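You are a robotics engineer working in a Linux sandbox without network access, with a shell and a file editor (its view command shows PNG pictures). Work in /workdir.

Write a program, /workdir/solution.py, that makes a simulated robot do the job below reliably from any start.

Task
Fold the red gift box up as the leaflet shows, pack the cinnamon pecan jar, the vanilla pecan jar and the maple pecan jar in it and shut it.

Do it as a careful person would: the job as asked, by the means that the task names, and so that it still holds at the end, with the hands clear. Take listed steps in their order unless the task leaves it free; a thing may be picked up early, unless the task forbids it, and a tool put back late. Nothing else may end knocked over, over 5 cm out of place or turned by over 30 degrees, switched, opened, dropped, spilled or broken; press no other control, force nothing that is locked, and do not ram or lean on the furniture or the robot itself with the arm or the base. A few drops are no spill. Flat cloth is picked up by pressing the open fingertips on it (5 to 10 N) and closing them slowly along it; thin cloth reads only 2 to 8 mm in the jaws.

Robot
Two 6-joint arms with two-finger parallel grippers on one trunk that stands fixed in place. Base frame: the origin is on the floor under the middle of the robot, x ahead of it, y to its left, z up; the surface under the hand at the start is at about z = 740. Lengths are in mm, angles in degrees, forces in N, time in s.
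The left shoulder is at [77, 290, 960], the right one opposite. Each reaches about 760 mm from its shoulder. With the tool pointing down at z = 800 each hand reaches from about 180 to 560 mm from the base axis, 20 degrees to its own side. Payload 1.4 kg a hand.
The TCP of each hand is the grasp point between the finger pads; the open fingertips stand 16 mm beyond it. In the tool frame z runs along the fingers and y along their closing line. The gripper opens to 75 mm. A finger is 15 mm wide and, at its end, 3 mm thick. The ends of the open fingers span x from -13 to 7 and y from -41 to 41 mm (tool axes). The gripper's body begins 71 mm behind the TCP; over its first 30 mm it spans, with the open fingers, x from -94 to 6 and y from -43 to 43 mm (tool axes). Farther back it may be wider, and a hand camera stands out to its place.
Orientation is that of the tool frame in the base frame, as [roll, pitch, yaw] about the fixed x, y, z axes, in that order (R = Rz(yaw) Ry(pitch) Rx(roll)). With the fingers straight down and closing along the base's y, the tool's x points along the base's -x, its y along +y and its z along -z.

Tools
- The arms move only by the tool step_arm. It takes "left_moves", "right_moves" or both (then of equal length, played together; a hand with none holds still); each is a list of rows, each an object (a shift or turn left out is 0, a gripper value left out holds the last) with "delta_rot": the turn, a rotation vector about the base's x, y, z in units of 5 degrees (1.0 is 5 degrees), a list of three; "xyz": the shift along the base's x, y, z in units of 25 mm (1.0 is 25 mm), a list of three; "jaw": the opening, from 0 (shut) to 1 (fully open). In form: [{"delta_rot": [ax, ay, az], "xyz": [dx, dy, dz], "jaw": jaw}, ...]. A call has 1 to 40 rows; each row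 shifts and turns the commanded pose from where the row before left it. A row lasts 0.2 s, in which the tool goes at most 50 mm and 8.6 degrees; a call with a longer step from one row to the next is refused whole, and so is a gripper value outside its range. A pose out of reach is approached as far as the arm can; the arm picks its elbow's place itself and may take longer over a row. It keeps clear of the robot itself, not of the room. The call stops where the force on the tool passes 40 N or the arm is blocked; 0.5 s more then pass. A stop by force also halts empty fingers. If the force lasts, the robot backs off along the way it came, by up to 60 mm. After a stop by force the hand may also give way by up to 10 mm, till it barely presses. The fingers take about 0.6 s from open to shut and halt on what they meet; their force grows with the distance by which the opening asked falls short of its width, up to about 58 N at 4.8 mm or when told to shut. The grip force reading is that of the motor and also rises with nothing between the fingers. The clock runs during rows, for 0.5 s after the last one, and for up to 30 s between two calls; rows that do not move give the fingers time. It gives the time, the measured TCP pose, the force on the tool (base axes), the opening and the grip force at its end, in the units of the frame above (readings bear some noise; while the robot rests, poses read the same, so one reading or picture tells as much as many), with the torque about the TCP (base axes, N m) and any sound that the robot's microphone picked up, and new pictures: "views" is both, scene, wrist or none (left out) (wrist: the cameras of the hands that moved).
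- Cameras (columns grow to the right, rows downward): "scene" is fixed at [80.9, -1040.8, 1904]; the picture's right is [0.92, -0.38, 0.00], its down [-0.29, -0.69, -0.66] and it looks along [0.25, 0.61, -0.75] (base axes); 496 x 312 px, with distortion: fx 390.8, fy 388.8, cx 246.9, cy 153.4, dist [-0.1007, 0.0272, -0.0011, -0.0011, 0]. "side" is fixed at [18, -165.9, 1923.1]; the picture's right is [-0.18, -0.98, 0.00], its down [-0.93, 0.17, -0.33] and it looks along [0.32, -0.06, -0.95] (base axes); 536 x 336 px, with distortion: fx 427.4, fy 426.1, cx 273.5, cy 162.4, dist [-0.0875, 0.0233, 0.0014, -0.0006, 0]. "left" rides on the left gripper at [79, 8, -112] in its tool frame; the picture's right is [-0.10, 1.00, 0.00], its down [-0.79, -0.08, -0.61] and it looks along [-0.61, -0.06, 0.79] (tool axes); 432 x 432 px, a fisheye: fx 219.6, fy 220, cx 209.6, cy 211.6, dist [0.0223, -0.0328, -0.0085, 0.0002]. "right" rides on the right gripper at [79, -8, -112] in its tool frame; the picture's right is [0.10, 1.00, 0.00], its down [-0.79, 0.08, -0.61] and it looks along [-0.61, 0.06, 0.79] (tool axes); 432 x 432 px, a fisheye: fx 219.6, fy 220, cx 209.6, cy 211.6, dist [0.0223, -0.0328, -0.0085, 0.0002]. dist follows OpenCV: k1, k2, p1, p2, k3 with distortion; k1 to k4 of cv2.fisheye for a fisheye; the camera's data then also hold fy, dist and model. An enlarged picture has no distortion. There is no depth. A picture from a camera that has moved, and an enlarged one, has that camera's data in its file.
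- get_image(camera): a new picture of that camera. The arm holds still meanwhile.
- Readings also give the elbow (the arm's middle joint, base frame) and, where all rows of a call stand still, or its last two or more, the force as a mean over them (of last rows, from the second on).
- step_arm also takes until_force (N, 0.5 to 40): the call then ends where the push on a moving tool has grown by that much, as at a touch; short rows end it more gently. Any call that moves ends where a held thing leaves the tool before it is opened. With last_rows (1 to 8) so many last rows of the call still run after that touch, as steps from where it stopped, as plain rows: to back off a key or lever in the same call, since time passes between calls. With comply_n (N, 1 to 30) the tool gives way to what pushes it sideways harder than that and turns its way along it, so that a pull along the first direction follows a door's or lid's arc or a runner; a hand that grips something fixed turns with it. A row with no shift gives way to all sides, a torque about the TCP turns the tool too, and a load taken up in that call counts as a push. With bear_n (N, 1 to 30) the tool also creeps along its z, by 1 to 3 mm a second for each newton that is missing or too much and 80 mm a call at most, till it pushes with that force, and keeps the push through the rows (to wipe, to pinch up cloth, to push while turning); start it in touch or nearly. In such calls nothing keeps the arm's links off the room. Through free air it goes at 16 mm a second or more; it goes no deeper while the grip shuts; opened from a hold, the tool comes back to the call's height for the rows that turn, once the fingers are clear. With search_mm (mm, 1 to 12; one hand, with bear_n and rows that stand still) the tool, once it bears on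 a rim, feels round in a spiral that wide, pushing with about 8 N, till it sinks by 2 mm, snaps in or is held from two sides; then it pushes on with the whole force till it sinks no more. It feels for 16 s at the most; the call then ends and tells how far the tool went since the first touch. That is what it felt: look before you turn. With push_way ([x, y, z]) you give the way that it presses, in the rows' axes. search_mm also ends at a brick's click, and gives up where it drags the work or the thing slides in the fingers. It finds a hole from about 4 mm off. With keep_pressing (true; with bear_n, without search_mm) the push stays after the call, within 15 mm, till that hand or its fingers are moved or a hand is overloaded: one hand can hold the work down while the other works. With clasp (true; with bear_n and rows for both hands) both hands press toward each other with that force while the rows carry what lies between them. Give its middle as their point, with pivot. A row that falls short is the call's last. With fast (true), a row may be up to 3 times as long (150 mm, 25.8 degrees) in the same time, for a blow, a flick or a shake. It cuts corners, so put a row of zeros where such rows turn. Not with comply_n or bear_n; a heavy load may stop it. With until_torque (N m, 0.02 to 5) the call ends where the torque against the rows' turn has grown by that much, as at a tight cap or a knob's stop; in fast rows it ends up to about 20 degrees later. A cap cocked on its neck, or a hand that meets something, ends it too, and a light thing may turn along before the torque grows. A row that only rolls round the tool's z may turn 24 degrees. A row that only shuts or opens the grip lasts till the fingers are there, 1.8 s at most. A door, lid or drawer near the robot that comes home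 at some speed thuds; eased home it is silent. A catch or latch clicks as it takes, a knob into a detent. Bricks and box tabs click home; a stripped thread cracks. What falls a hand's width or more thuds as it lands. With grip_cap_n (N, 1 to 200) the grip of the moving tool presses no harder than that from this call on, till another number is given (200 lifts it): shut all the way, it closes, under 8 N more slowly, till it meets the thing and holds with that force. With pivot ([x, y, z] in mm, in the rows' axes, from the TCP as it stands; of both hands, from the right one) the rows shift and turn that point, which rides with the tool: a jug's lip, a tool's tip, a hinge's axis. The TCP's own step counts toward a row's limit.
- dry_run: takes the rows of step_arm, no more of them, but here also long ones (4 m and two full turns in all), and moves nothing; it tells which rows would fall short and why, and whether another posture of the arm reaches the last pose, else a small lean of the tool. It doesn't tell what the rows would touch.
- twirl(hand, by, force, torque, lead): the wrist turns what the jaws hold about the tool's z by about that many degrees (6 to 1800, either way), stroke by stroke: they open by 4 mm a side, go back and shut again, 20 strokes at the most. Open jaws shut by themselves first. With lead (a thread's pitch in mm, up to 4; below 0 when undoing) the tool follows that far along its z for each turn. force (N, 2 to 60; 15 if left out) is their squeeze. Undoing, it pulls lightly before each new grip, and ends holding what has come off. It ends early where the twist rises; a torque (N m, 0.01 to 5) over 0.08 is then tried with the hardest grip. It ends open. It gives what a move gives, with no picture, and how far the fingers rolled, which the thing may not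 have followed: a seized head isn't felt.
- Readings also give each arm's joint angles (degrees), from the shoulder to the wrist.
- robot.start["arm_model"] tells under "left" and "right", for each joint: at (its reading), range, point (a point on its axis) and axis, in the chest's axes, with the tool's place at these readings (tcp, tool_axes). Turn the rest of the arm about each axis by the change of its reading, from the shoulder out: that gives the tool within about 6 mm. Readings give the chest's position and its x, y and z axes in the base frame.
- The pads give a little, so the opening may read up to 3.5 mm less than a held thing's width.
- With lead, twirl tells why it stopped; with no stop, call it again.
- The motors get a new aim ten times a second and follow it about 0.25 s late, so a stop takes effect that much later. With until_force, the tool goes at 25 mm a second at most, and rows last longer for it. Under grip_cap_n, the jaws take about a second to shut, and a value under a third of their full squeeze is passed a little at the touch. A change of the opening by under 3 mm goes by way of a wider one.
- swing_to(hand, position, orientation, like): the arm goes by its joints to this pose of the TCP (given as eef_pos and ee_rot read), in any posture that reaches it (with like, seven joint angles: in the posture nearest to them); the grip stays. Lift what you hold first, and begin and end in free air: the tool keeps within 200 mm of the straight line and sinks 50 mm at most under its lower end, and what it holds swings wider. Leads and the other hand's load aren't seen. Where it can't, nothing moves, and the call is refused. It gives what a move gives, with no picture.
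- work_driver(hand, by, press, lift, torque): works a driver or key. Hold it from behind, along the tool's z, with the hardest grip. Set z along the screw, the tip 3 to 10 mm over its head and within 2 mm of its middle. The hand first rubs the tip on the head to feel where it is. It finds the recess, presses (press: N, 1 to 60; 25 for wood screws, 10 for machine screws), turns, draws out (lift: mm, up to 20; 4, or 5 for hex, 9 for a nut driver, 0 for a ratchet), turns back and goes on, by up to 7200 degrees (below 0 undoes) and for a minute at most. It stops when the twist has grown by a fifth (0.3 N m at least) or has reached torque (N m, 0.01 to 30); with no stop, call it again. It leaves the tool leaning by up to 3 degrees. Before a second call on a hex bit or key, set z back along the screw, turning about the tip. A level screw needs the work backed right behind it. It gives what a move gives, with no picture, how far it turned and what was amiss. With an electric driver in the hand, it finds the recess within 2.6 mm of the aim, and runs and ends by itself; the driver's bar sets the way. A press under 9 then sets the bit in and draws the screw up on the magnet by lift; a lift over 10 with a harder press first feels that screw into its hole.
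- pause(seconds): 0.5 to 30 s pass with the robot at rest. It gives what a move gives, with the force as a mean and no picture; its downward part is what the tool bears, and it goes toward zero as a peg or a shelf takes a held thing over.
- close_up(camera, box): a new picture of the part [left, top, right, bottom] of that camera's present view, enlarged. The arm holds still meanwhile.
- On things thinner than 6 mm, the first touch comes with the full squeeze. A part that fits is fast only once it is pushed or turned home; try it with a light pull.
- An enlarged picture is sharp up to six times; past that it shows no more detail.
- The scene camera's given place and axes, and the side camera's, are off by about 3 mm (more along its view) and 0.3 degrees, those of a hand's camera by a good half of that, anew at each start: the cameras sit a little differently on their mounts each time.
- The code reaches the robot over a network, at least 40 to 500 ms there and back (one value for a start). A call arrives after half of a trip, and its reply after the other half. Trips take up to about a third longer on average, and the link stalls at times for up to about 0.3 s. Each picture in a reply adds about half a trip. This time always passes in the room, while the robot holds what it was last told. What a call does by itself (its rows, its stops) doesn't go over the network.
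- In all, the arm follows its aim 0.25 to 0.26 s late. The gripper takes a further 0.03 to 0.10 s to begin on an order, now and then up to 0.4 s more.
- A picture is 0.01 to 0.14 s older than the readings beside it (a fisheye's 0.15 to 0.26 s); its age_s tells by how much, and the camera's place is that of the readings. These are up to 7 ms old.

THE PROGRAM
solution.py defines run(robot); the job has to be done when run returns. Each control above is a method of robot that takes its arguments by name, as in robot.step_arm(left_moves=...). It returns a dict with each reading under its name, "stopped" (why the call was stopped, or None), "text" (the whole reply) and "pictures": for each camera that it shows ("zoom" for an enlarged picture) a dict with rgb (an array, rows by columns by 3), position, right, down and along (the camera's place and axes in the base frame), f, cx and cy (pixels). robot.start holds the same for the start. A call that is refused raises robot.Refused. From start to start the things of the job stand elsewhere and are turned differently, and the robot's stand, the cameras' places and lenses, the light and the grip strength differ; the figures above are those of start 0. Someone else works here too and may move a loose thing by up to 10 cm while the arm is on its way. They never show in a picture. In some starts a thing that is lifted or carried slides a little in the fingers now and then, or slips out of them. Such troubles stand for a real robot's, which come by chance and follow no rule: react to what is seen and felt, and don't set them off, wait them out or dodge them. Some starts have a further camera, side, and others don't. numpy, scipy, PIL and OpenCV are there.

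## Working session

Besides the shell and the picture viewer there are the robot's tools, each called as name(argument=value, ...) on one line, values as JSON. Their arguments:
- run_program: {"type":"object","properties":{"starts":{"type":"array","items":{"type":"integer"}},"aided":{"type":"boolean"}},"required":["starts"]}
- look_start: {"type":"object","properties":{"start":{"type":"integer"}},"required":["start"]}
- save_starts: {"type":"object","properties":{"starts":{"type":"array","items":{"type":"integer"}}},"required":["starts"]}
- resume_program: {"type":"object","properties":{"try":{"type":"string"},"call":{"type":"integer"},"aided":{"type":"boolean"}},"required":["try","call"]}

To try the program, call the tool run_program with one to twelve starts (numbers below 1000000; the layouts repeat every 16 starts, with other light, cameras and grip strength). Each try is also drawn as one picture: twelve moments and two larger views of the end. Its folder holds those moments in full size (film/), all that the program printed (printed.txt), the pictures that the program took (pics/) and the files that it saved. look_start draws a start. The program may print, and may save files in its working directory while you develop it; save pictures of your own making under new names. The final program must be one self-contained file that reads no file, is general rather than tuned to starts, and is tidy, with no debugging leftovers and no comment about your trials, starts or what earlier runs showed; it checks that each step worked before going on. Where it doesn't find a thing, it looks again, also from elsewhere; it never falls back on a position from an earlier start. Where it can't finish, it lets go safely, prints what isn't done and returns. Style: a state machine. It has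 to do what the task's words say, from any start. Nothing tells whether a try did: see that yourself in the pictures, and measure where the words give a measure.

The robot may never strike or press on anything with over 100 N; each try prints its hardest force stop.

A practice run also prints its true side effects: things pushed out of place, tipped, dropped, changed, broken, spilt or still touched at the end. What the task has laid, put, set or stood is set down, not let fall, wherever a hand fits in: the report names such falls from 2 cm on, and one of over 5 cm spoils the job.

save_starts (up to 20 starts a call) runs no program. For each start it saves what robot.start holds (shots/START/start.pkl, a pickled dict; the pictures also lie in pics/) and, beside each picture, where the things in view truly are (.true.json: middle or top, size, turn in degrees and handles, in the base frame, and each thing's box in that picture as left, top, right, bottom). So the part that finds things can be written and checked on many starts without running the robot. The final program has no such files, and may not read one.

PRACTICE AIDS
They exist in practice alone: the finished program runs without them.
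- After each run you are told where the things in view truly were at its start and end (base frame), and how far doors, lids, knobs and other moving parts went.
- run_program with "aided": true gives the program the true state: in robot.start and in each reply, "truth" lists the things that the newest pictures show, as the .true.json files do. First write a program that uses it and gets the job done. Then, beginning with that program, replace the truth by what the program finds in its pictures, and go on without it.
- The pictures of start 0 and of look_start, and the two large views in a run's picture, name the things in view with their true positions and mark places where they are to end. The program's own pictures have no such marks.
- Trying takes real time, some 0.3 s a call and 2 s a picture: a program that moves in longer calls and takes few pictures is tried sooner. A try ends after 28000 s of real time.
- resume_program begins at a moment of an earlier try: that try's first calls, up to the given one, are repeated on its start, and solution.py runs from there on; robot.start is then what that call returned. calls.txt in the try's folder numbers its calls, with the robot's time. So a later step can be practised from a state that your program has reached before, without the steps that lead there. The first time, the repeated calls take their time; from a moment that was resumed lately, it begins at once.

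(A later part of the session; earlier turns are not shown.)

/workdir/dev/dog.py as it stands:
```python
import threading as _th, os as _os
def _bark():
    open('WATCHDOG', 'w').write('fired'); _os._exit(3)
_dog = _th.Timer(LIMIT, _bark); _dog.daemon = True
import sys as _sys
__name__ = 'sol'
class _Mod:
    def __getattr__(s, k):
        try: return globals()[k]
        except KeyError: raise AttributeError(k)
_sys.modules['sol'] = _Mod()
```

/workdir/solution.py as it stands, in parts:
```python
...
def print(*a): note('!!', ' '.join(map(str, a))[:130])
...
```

```bash
cd /workdir && cat build.sh && wc -l src/*.py && ls runs | tail -15
```

```text
#!/bin/bash
# build.sh final | build.sh SECONDS [UNTIL state] [SAVED run/sNNN] [max troubles]
cd /workdir
if [ "$1" = final ]; then cat src/*.py | grep -v '#dev$' > solution.py
else (sed "s/LIMIT/$1/" dev/dog.py; cat src/*.py; echo "UNTIL, SAVED, TROUBLES = '$2', '$3', ${4:-3}"; cat dev/hooks.py) > solution.py; fi
python3 -m py_compile solution.py; date
  114 src/a_geometry.py
  158 src/b_box.py
  206 src/c_vision.py
  129 src/d_table.py
  315 src/e_rig.py
  361 src/f_fold.py
  147 src/g_jars.py
  140 src/h_lid.py
  359 src/i_job.py
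 1929 total
084_start52
085_start52
086_start52
087_start103
087_start108
087_start111
087_start118
087_start121
087_start123
087_start72
087_start81
087_start82
087_start93
087_start94
087_start99
```

```bash
cd /workdir && cat src/g_jars.py
```

```text
# ---------------------------------------------------------------- handling the jars

GRASP_HEIGHT, CARRY_HEIGHT, PACK_LEAN = 27, 130, 28
SLOTS = (-56, 0, 56)
BOX_SPOTS = [(x, y, 0) for x in (-42, 0, 42) for y in range(-88, 89, 44)] + [(70, 130, 0), (70, -130, 0)]
BEAM_CORNER = vec(155, 430, 836)
CAMERA_CORNERS = np.array(list(itertools.product((70, 104), (-22, 22), (-140, -106))))
Grasp = namedtuple('Grasp', 'hand place lean')


def jar_goal(grasp, height, jaw):
    return goal(grasp.place, grasp.hand, height * UP, 0, grasp.lean, 0, jaw, ZERO)


def camera_clear(target, table, others):
    """Whether the hand's camera keeps off the robot's beam and the things on the table."""
    corners = target.position + CAMERA_CORNERS @ target.axes.T
    beyond_beam = np.maximum(np.abs(corners) - BEAM_CORNER, 0)
    low = corners[corners[:, 2] < TABLE + 55, :2]
    return np.linalg.norm(beyond_beam, axis=1).min() > 22 and (table.clearance(low, others) > 15).all()


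def plan_grasp(rig, hand, spot, lean, table, others):
    """The heading from which the hand best takes or sets down a jar at that spot, or None."""
    options = []
    for heading in range(10, -111, -10):
        grasp = Grasp(hand, Place(*spot, hand.side * heading), lean)
        misses, slack, joints = [], [], hand.arm.home
        for height in (90, GRASP_HEIGHT):
            joints, miss = hand.arm.inverse(*jar_goal(grasp, height, 75)[:2], joints)
            misses.append(miss)
            slack.append(hand.arm.slack(joints))
        if max(misses) < 1 and min(slack) > 5 and camera_clear(jar_goal(grasp, GRASP_HEIGHT, 75), table, others):
            fingers = grasp.place.world([(x, y, 0) for x in (-20, 15) for y in (-45, 45)])[:, :2]
            bearing = np.degrees(np.arctan2(*(spot - hand.foot)[::-1]))
            room = min(table.clearance(fingers, others).min(), 25)
            options.append((room + 0.3 * min(*slack, 25) - 0.08 * abs(heading + 20 - hand.side * bearing), grasp))
    return next((grasp for _, grasp in sorted(options, key=lambda option: -option[0])
                 if rig.reaches(hand, [jar_goal(grasp, height, 75) for height in (110, GRASP_HEIGHT - 8)])), None)


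def in_the_way(spots, poses):
    """Which jar spots the sliding blank, the folding hands or the standing lid would need."""
    work = Place(*poses[-1])
    swept = np.concatenate([Place(*pose).world(BLANK_EDGE)[:, :2] for pose in [*poses[::2], poses[-1]]])
    brushed = np.array([np.linalg.norm(swept - spot, axis=1).min() < JAR_RADIUS + 20 for spot in spots])
    x, y = np.transpose(spots)
    beside = (abs(x - ear_place(work).x - 12) < 112) & (abs(y - work.y) < 350)
    return brushed | beside | (abs(y) < 225) | (abs(y - work.y) < 200)


def plan_parking(rig, hand, spot, table, others, poses):
    """How to take a jar and where to put it so that it is out of the way and can be packed from there, or None."""
    spots = table.spots[::5, ::5][table.inland[::5, ::5] > JAR_RADIUS + 20]
    spots = spots[(hand.side * spots[:, 1] > 0) & (table.clearance(spots, others) > JAR_RADIUS + 35)]
    for margin in ((0, 0), (-12, 0), (12, 0), (0, -12 * hand.side)):
        spots = spots[~in_the_way(spots + margin, poses)]
    reach = np.linalg.norm(spots - hand.foot, axis=1)
    costs = (np.linalg.norm(spots - spot, axis=1) + 3 * np.maximum(abs(reach - 400) - 130, 0)
             + 4 * np.maximum(95 - table.clearance(spots, others), 0))
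    for lean in (PACK_LEAN, 14, 0, 39, -14, 49, 53):
        take = plan_grasp(rig, hand, spot, lean, table, others)
        for target in spots[np.argsort(costs)][:12] if take else ():
            put = plan_grasp(rig, hand, target, lean, table, others)
            if put and plan_grasp(rig, hand, target, PACK_LEAN, table, others):
                return take, put
    return None


def check_jar(hand):
    tell([hand], 'jar')  #dev
    if hand.opening < 36:
        raise Trouble('the jar is not in the fingers')


def gate(box, hand, jaw):
    """The point beside the box by which a hand passes the standing lid."""
    return goal(box, hand, (-20, 255, CARRY_HEIGHT), PACK_LEAN, 0, -90, jaw, ZERO)


def take_jar(rig, jar, grasp, spots):
    """Comes down on the jar, looking for it on the way, and takes it. Keeps the jars' spots up to date."""
    hand, higher = grasp.hand, 2.3 * max(grasp.lean - PACK_LEAN, 0)
    rig.travel({hand: jar_goal(grasp, 95 + higher, 75)}, 90)
    for height in (75 + higher, 66):
        rig.settle([hand])
        spot, view = spots.pop(jar), rig.view(hand)
        lids = [lid for lid in find_lids(view, spot - 75, spot + 75, cell=1.0, hidden=5)
                if lid.jar == jar and lid.score > 0.15]
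        seen_jar(rig, jar, view, spot, lids)  #dev
        if not lids:
            raise Trouble(f'the {jar} jar is not where it was')
        spots[jar] = max(lids, key=lambda lid: lid.score).spot
        if np.linalg.norm(spots[jar] - spot) > 15:
            raise Trouble(f'the {jar} jar stands elsewhere')
        grasp = grasp._replace(place=Place(*spots[jar], grasp.place.yaw))
        rig.go({hand: [jar_goal(grasp, height, 75)]}, step=20)
    del spots[jar]
    rig.go({hand: [jar_goal(grasp, GRASP_HEIGHT, 75)]}, step=10)
    rig.settle([hand])
    rig.go({hand: [jar_goal(grasp, GRASP_HEIGHT, 0)]}, grip_cap_n=30)
    check_jar(hand)
    return grasp


def carry_jar(rig, hand, path):
    for target in path:
        rig.go({hand: [target]})
        check_jar(hand)


def set_jar_down(rig, hand, target, lift):
    rig.go({hand: [target]}, step=12)
    check_jar(hand)
    rig.shift([hand], jaw=58, grip_cap_n=200)
    rig.shift([hand], lift * UP, step=20)


def park_jar(rig, take, put, table, others):
    """Carries the jar just taken to its new spot, as low as the way allows."""
    free_way = table.clearance(np.linspace(take.place.pose[:2], put.place.pose[:2], 20), others).min() > 55
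    way = [take._replace(place=Place(*pose)) for pose in np.linspace(take.place.pose, put.place.pose, 12)]
    height = next((height for height in range(GRASP_HEIGHT + (20 if free_way else 70), 130, 10)
                   if all(camera_clear(jar_goal(grasp, height, 0), table, others) for grasp in way)), 130)
    carry_jar(rig, take.hand, [jar_goal(take, height, 0), jar_goal(put, height, 0)])
    rig.settle([take.hand])
    set_jar_down(rig, take.hand, jar_goal(put, GRASP_HEIGHT - 2, 0), 70)


def pack_jar(rig, grasp, slot):
    """Carries the jar just taken round the lid and stands it in the box; takes it back if the box has moved."""
    hand = grasp.hand

    def over_slot(height):
        return goal(rig.box, hand, (2, hand.side * slot, height), PACK_LEAN, 0, -90, 0, ZERO)

    way = [jar_goal(grasp, 105, 0), gate(rig.box, hand, 0), over_slot(CARRY_HEIGHT), over_slot(105)]
    carry_jar(rig, hand, way)
    try:
        rig.aim([hand])
    except Trouble:
        carry_jar(rig, hand, way[-2::-1])
        set_jar_down(rig, hand, jar_goal(grasp, GRASP_HEIGHT, 0), 70)
        raise
    set_jar_down(rig, hand, over_slot(GRASP_HEIGHT + 1), 82)
```

```bash
cd /workdir && cat src/i_job.py
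```

```text
# ---------------------------------------------------------------- the state machine

class Job:
    """Each state checks what the last look showed, does one thing, looks, and names the next state."""
    # state: (what is not done if it fails, how often it may run, the creases that it moves)
    STATES = {
        'find_blank': ('finding the box', 3, ()),
        'map_table': ('finding the jars', 3, ()),
        'clear_jars': ('putting the jars out of the way', 12, ()),
        'place_blank': ('bringing the blank to the work place', 9, ()),
        'front_wall': ('raising the front wall', 16, ('front', *both(front_ear=0))),
        'front_ears': ('folding the front ears in', 6, ('front', *both(front_ear=0))),
        'back_ears': ('folding the back ears in', 22, (*both(back_ear=0),)),
        'side_walls': ('raising the side walls', 14, (*both(outer=0, inner=0),)),
        'lock_left': ('locking the left wall', 6, ('back', *both(outer=0, inner=0))),
        'lock_right': ('locking the right wall', 4, ('outerR', 'innerR')),
        'pack_jars': ('packing the jars', 16, ()),
        'fold_wings': ('folding the lid wings in', 8, ('lid', *both(wing=0))),
        'shut_lid': ('shutting the lid', 9, ('lid', 'flap')),
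    }

    def __init__(self, robot):
        self.rig = Rig(robot)
        self.table = self.work = None
        self.jars, self.packed, self.locked = {}, {}, []
        self.state, self.visits = 'find_blank', Counter()

    def find_blank(self):
        """Finds the blank, and learns the hands' errors by looking at it from several postures."""
        rig = self.rig
        rig.go({hand: [goal(Place(0, 0, 0), hand, (340, 110 + 40 * self.visits['find_blank'], 190), jaw=75)]
                for hand in rig.hands})
        scene, views = rig.scene_view(), [rig.view(hand) for hand in rig.hands]
        box = search_box([scene] + views, Box(0, 0, 0))
        fit = fit_outline([align_view(view, box) for view in views] + [scene], box, spreads(box, 20),
                          [(15, 5), (15, 5), (3, 0.3)], (16, 12, 8, 5, 3, 3))
        if min(fit.hits[:2]) < 80:
            raise Trouble('the blank is not to be seen')
        for hand, *sighting in zip(rig.hands, views, fit.views, fit.covariances):
            hand.learn(*sighting)
        seen(rig, rig.hands, views, box, fit, [1, 1], 20, ())  #dev
        rig.box = fit.box
        middle = Place(0, rig.box.world((60, 0, 0))[1] / 2, 0)
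        for point, *attitude in (((330, 100, 80), 30, 0, -50), ((400, 130, 80), 10, 30, 20),
                                 ((280, 150, 80), -15, -15, -20), ((330, 140, 80), 0, 0, -80)):
            rig.go({hand: [goal(middle, hand, point, *attitude)] for hand in rig.hands})
            views = [rig.view(hand) for hand in rig.hands]
            if rig.measure(rig.hands, views, rig.box, 0, view_spread=(10, 3)) is None:
                raise Trouble('the blank is not where it was')
        return 'map_table'

    def survey(self):
        """Views of the whole table from above; the stands change from one survey to the next."""
        rig, views = self.rig, []
        self.visits['survey'] += 1
        shift = (0, 35, -35)[self.visits['survey'] % 3 - 1]
        for point, *attitude in (((370, 230 + shift, 215), 0, 18, 0), ((330, 400 + shift, 200), 0, 0, -20),
                                 ((430, 340 - shift, 200), 10, 15, -50)):
            rig.go({hand: [goal(Place(0, 0, 0), hand, point, *attitude, jaw=75)] for hand in rig.hands})
            views += [rig.view(hand) for hand in rig.hands]
        self.jars = {jar: spot for jar, spot in find_jars(views).items() if jar not in self.packed}
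        surveyed(self, views)  #dev
        self.note_packed(self.jars)
        return views

    def map_table(self):
        views = self.rig.watch() + self.survey()
        if len(self.jars) < len(JARS):
            return 'map_table'
        views.append(self.rig.scene_view())
        self.table = TableMap(views, self.rig.box, self.jars)
        self.work = choose_work_place(self.table)
        mapped(self, views)  #dev
        return 'clear_jars'

    def jar_setting(self, jar):
        """The hand on a jar's side, the jar's spot, and the spots that the other jars and the standing box take."""
        spot = self.jars[jar]
        others = [other for name, other in self.jars.items() if name != jar]
        if self.locked:
            others.extend(self.rig.box.world(BOX_SPOTS)[:, :2])
        return self.rig.left if spot[1] > 0 else self.rig.right, spot, others

    def packing_grasp(self, jar):
        hand, spot, others = self.jar_setting(jar)
        return plan_grasp(self.rig, hand, spot, PACK_LEAN, self.table, others)

    def put_aside(self, jars, poses):
        """Moves the first of these jars that can be moved out of the way of the box at those poses."""
        for jar in jars:
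            hand, spot, others = self.jar_setting(jar)
            plan = plan_parking(self.rig, hand, spot, self.table, others, poses)
            if plan:
                break
        else:
            raise Trouble('there is no room to put a jar aside')
        take, put = plan
        note('park', jar, take.place.pose, put.place.pose, take.lean)  #dev
        park_jar(self.rig, take_jar(self.rig, jar, take, self.jars), put, self.table, others)
        self.jars[jar] = put.place.pose[:2]
        step_aside(self.rig, hand)

    def clear_jars(self):
        if len(self.jars) < len(JARS):
            self.survey()
            return 'clear_jars'
        poses = plan_slide(self.table, self.rig.box, self.work)
        awkward = [jar for jar in JARS if in_the_way([self.jars[jar]], poses)[0] or not self.packing_grasp(jar)]
        if awkward:
            self.put_aside(awkward, poses)
            return 'clear_jars'
        self.rig.watch()
        return 'place_blank'

    def look_afresh(self):
        """Measures where the box lies, and the loose creases of the present state."""
        fixed = [name + hand.tag for name in ('outer', 'inner') for hand in self.locked]
        self.rig.watch({name: self.rig.box[name] for name in self.STATES[self.state][2] if name not in fixed})

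    def slide_to(self, place, tolerance=(22, 25, 8)):
        """Slides the blank toward the place unless it lies there, and tells whether it did."""
        rig = self.rig
        if (np.abs(rig.box.pose - place.pose) < tolerance).all():
            return False
        slide_blank(rig, plan_slide(self.table, rig.box, place))
        self.look_afresh()
        return True

    def place_blank(self):
        return 'place_blank' if self.slide_to(self.work, (12, 15, 6)) else 'front_wall'

    def make_room(self, hand):
        """Takes the other hand out of this one's way."""
        other = self.rig.other(hand)
        self.rig.travel({other: goal(self.rig.box, other, (0, 275, 110), 10)}, 110)

    def front_wall(self):
        rig, hinge = self.rig, front_hinge(self.rig, np.interp(self.rig.box.x, (410, 450), (3, 10)))
        if hinge.angle > min(85, 91 - 2 * self.visits['push_over']):
            return 'front_ears'
        if self.slide_to(self.work):
            pass
        elif hinge.angle < 12:
            self.make_room(hinge.hand)
            pry(rig, [hinge], 40)
        elif hinge.angle < 38:
            self.make_room(hinge.hand)
            clamp(rig, [hinge])
            bend_up(rig, hinge)
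        else:
            holder = rig.other(hinge.hand)
            rig.approach({holder: goal(rig.box, holder, (38, 62, 13), 20, 10)}, 90)
            rig.land([holder], 10, 27)
            self.visits['push_over'] += 1
            push_over(rig, [front_hinge(rig, 20)], 158, 18)
            rig.watch({'front': 84, **both(front_ear=-25)})
        return 'front_wall'

    def front_ears(self):
        if self.rig.box.least('front_ear') > 72:
            return 'back_ears'
        if not self.slide_to(self.work, (45, 35, 8)):
            twist_front_ears(self.rig, ear_place(self.work))
            self.rig.watch({'front': self.rig.box['front'], **both(front_ear=85)})
        return 'front_ears'

    def back_ears(self):
        rig = self.rig
        if rig.box.least('back_ear') > 80:
            return 'side_walls'
        hinges = [ear_hinge(rig, hand, 22) for hand in rig.hands]
        hinge = next((hinge for hinge in hinges if hinge.angle < 40), None)
        if self.slide_to(ear_place(self.work)):
            pass
        elif not hinge:
            push_over(rig, hinges, 172)
            rig.watch(both(back_ear=95))
        elif hinge.angle < 12:
            hinge = ear_hinge(rig, hinge.hand, 12, crossed=hinge.hand.side * rig.box.y < -65)
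            self.make_room(hinge.hand)
            pry(rig, [hinge], 90)
        else:
            self.make_room(hinge.hand)
            clamp(rig, [hinge])
            bend_up(rig, hinge)
        return 'back_ears'

    def side_walls(self):
        rig = self.rig
        hinges = [side_hinge(rig, hand) for hand in rig.hands if rig.box['outer' + hand.tag] < 20]
        flat = [hinge for hinge in hinges if hinge.angle < 12]
        if self.slide_to(ear_place(self.work), (30, 30, 8)):
            pass
        elif flat:
            pry(rig, flat, 90)
        elif hinges:
            clamp(rig, hinges)
            bend_sides(rig, hinges)
            rig.watch(both(outer=38, inner=22))
        else:
            return 'lock_left'
        return 'side_walls'

    def lock(self, hand):
        """Locks that hand's side while the other hand holds the box."""
        rig = self.rig
        if not any(roll_side(rig, hand) or stays_locked(rig, hand) for _ in range(3)):
            raise Trouble('the tabs did not go home')
        self.locked.append(hand)
        rig.box = with_locked_side(rig.box, hand).folded({'front': 87, 'back': 83})
        leave_walls(rig, rig.hands)
        rig.watch({name: rig.box[name] for name in ('back', 'front')})

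    def lock_left(self):
        if self.rig.left in self.locked:
            return 'lock_right'
        if not self.slide_to(ear_place(self.work), (30, 30, 8)):
            raise_back_wall(self.rig, MIDDLE)
            self.rig.glance([self.rig.left], {})
            self.lock(self.rig.left)
        return 'lock_left'

    def lock_right(self):
        if self.rig.right in self.locked:
            return 'pack_jars'
        take_walls(self.rig, [self.rig.left])
        carry(self.rig, [self.rig.left], MIDDLE)
        self.rig.glance(self.rig.hands, {})
        self.lock(self.rig.right)
        return 'lock_right'

    def carry_to(self, place):
        """Takes the standing box to the place unless it stands there, and tells whether it did."""
        rig = self.rig
        if (np.abs(rig.box.pose - place.pose) < (17, 27, 7)).all():
            return False
        take_walls(rig, rig.hands)
        carry(rig, rig.hands, place)
        leave_walls(rig, rig.hands)
        rig.watch()
        return True

    def note_packed(self, spots):
        """Counts as packed those of the jars at these spots that stand in the box."""
        for jar, spot in list(spots.items()):
            x, y, _ = self.rig.box.local((*spot, TABLE))
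            if self.locked and abs(x) < 45 and abs(y) < 85:
                self.packed[jar] = y
                self.jars.pop(jar, None)
        note('packed', self.packed)  #dev

    def look_inside(self):
        views, box = self.rig.watch(), self.rig.box
        lids = [lid for view in views
                for lid in find_lids(view, box.pose[:2] - 130, box.pose[:2] + 130, JAR_HEIGHT + 3, 1.5)]
        self.note_packed({lid.jar: lid.spot for lid in sorted(lids, key=lambda lid: lid.score)})
        return views

    def pack_jars(self):
        rig = self.rig
        jar = next((jar for jar in JARS if jar not in self.packed), None)
        if not jar:
            return 'fold_wings'
        if jar not in self.jars:
            self.survey()
            self.look_inside()
        elif not self.carry_to(MIDDLE):
            hand, grasp = self.jar_setting(jar)[0], self.packing_grasp(jar)
            step_aside(rig, rig.other(hand))
            if not grasp:
                self.put_aside([jar], [rig.box.pose])
                return 'pack_jars'
            slot = max(SLOTS[::hand.side], key=lambda slot: min([35] + [abs(slot - y) for y in self.packed.values()]))
            rig.go({hand: [gate(rig.box, hand, 75)]})
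            pack_jar(rig, take_jar(rig, jar, grasp, self.jars), slot)
            if covers_card(self.look_inside(), rig.box.world((0, slot, JAR_HEIGHT + 3))):
                self.packed.setdefault(jar, slot)
        return 'pack_jars'

    def fold_wings(self):
        rig = self.rig
        if rig.box.least('wing') > 85:
            return 'shut_lid'
        creased = rig.box.least('wing') > 38
        if self.carry_to(LID_PLACE if creased else MIDDLE):
            pass
        elif creased:
            squeeze_wings(rig)
            rig.watch({'lid': 2, **both(wing=93)})
        else:
            crease_wings(rig, LID_PLACE)
            rig.watch({'lid': 2, **both(wing=47)})
        return 'fold_wings'

    def shut_lid(self):
        rig, box = self.rig, self.rig.box
        slope = 180 - box['back'] - box['lid']
        tucked = slope < 25 and panel_point('flap', (290, 0, 0), **box.angles)[0] > -70
        if tucked and slope < 7:
            return 'done'
        if tucked:
            step_aside(rig, rig.right)
            press_lid(rig, rig.left, box['lid'] - 25)
            rig.watch({'lid': 96, 'flap': 82})
        elif box['lid'] > 50:
            raise Trouble('the tuck flap is not in the box')
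        elif self.carry_to(LID_PLACE):
            pass
        elif box['flap'] < 42:
            crease_flap(rig)
            rig.watch({'lid': 2, 'flap': 55})
        else:
            step_aside(rig, rig.right)
            self.visits['tuck'] += 1
            tuck(rig, rig.left, 95 + 4 * self.visits['tuck'])
            rig.watch({'lid': 96, 'flap': 82})
        return 'shut_lid'

    def let_go(self):
        """Sets down a jar that a hand still holds, opens the fingers and draws the hands back."""
        rig = self.rig
        for hand in rig.hands:
            with contextlib.suppress(Trouble):
                if hand.goal.jaw == 0 and hand.opening > 36:
                    rig.shift([hand], (TABLE + GRASP_HEIGHT - hand.goal.position[2]) * UP, step=8, until_force=12)
            with contextlib.suppress(Trouble):
                rig.shift([hand], jaw=min(hand.opening + 16, 75), push=ZERO, grip_cap_n=200)
                rig.shift([hand], 15 * UP - 35 * hand.goal.axes[:, 2], step=15)

    def recover(self):
        self.let_go()
        if self.state != 'find_blank':
            self.look_afresh()

    def run(self):
        """Runs the states until the job is done or one of them has had all its tries."""
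        troubled = False
        while self.state != 'done' and self.visits[self.state] < self.STATES[self.state][1]:
            enter(self, self.state, troubled)  #dev
            self.visits[self.state] += 1
            try:
                if troubled:
                    self.recover()
                self.state, troubled = getattr(self, self.state)(), False
            except (Trouble, self.rig.robot.Refused) as trouble:
                print(f'{self.STATES[self.state][0]}: {trouble}')
                troubled = True
        if troubled:
            self.let_go()


def run(robot):
    job = Job(robot)
    job.run()
    if job.state == 'done':
        print('Done: the box is folded, packed and shut.')
    else:
        steps = [step for step, _, _ in Job.STATES.values()]
        print('Not done:', ', '.join(steps[list(Job.STATES).index(job.state):]))
```

```bash
cd /workdir && for s in 111 94; do echo == $s; grep -n -B8 -A6 "not in the fingers" runs/087_start$s/log.txt | cut -c1-220; done; grep -n -i "packed" runs/087_start108/log.txt | tail -3 | cut -c1-200
```

```text
== 111
156-  packed {'cinnamon': np.float64(-53.499663651541795)}
157-# 356 pack_jars t=535 real=778
158-   > 357 every row is in reach
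159-  364 vanilla at 560,240 true 560,240,761 seen vanilla 563,244 0.57
160-  367 vanilla at 563,244 true 560,240,761 seen vanilla 562,246 0.54
161-  370 jar | L 140,235,13 e 1,-1,0 F 3,0,1 o47.0
162-   > 371 stopped in row 3 (left hand): the held thing left the tool; the commanded pose is now the measured one
163-  372 jar | L 136,233,89 e -3,-2,-2 F -5,1,1 o0.0
164:  !! packing the jars: the jar is not in the fingers
165-# 372 pack_jars t=555 real=790
166-  375 trouble | L 136,233,89 e -3,-2,-2 F -5,1,1 o0.0 | R -97,-327,199 e -10,1,-1 F 0,-1,-1 o0.0
167-  382 look 438,0,2 err 7,-2,0 L311/0.94(0,0,1) R325/0.96(1,-1,0) 
168-  391 jars maple 308,-472 (299,-465,761) vanilla 556,241 (557,235,761)
169-  packed {'cinnamon': np.float64(-53.499663651541795)}
170-  394 look 438,1,2 err 7,-1,0 L306/0.94(0,0,1) R321/0.96(1,0,0) topR=85/80
== 94
173-  packed {'cinnamon': np.float64(-57.41217193552819)}
174-# 440 pack_jars t=636 real=871
175-   > 441 every row is in reach
176-  446 vanilla at 573,258 true 579,244,761 seen vanilla 573,260 0.50
177-  448 vanilla at 573,260 true 579,244,761 seen vanilla 574,260 0.45
178-  451 jar | L 151,260,12 e 1,1,0 F 3,-1,1 o46.8
179-   > 452 stopped in row 3 (left hand): the held thing left the tool; the commanded pose is now the measured one
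180-  453 jar | L 149,258,88 e -1,0,-3 F 5,-1,0 o0.5
181:  !! packing the jars: the jar is not in the fingers
182-# 453 pack_jars t=653 real=881
183-  456 trouble | L 149,258,88 e -1,0,-3 F 5,-1,0 o0.5 | R -75,-336,200 e -8,-7,0 F -1,0,0 o0.3
184-  463 look 431,-2,0 err 3,9,0 L320/0.92(2,1,-2) R318/0.95(0,-1,-2) 
185-  472 jars maple 342,-382 (342,-385,761) vanilla 566,274 (574,257,761)
186-  packed {'cinnamon': np.float64(-57.41217193552819)}
187-  475 look 432,-2,0 err 4,9,0 L323/0.92(1,1,-2) R337/0.95(1,-1,-2) topR=85/80
180:  packed {'cinnamon': np.float64(-56.43374478740041)}
193:  packed {'cinnamon': np.float64(-56.19729099610798), 'vanilla': np.float64(-3.8865137206810716)}
206:  packed {'cinnamon': np.float64(-56.54051077369535), 'vanilla': np.float64(-3.8865137206810716), 'maple': np.float64(53.43868067495871)}
```

```bash
cd /workdir && ./build.sh final && wc solution.py && awk 'length>120{print FILENAME": "FNR": "length}' solution.py; grep -n "#dev\|open(\|truth\|pickle\|import " solution.py; python3 -m pyflakes solution.py 2>&1 | head; python3 - <<'E'
import ast,re,collections
src=open('/workdir/solution.py').read()
t=ast.parse(src)
words=collections.Counter(re.findall(r'[A-Za-z_][A-Za-z_0-9]*',src))
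for n in ast.walk(t):
    if isinstance(n,(ast.FunctionDef,ast.ClassDef)) and words[n.name]<2: print('unused def',n.name)
for n in t.body:
    if isinstance(n,ast.Assign):
        for x in ast.walk(n):
            if isinstance(x,ast.Name) and isinstance(x.ctx,ast.Store) and words[x.id]<2: print('unused const',x.id)
for f in ast.walk(t):
    if isinstance(f,ast.FunctionDef):
        st={x.id for x in ast.walk(f) if isinstance(x,ast.Name) and isinstance(x.ctx,ast.Store)}|{a.arg for a in f.args.args}
        ld={x.id for x in ast.walk(f) if isinstance(x,ast.Name) and isinstance(x.ctx,ast.Load)}
        for u in st-ld-{'_','self'}: print('unused local',f.name,u)
E
```

```text
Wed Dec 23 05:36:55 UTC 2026
 1901 10791 90385 solution.py
7:import contextlib
8:import copy
9:import itertools
10:import re
11:from collections import Counter, namedtuple
13:import cv2
14:import numpy as np
15:from scipy.optimize import minimize
python3.13: No module named pyflakes
unused def __getitem__
unused local shows_nuts blue
```

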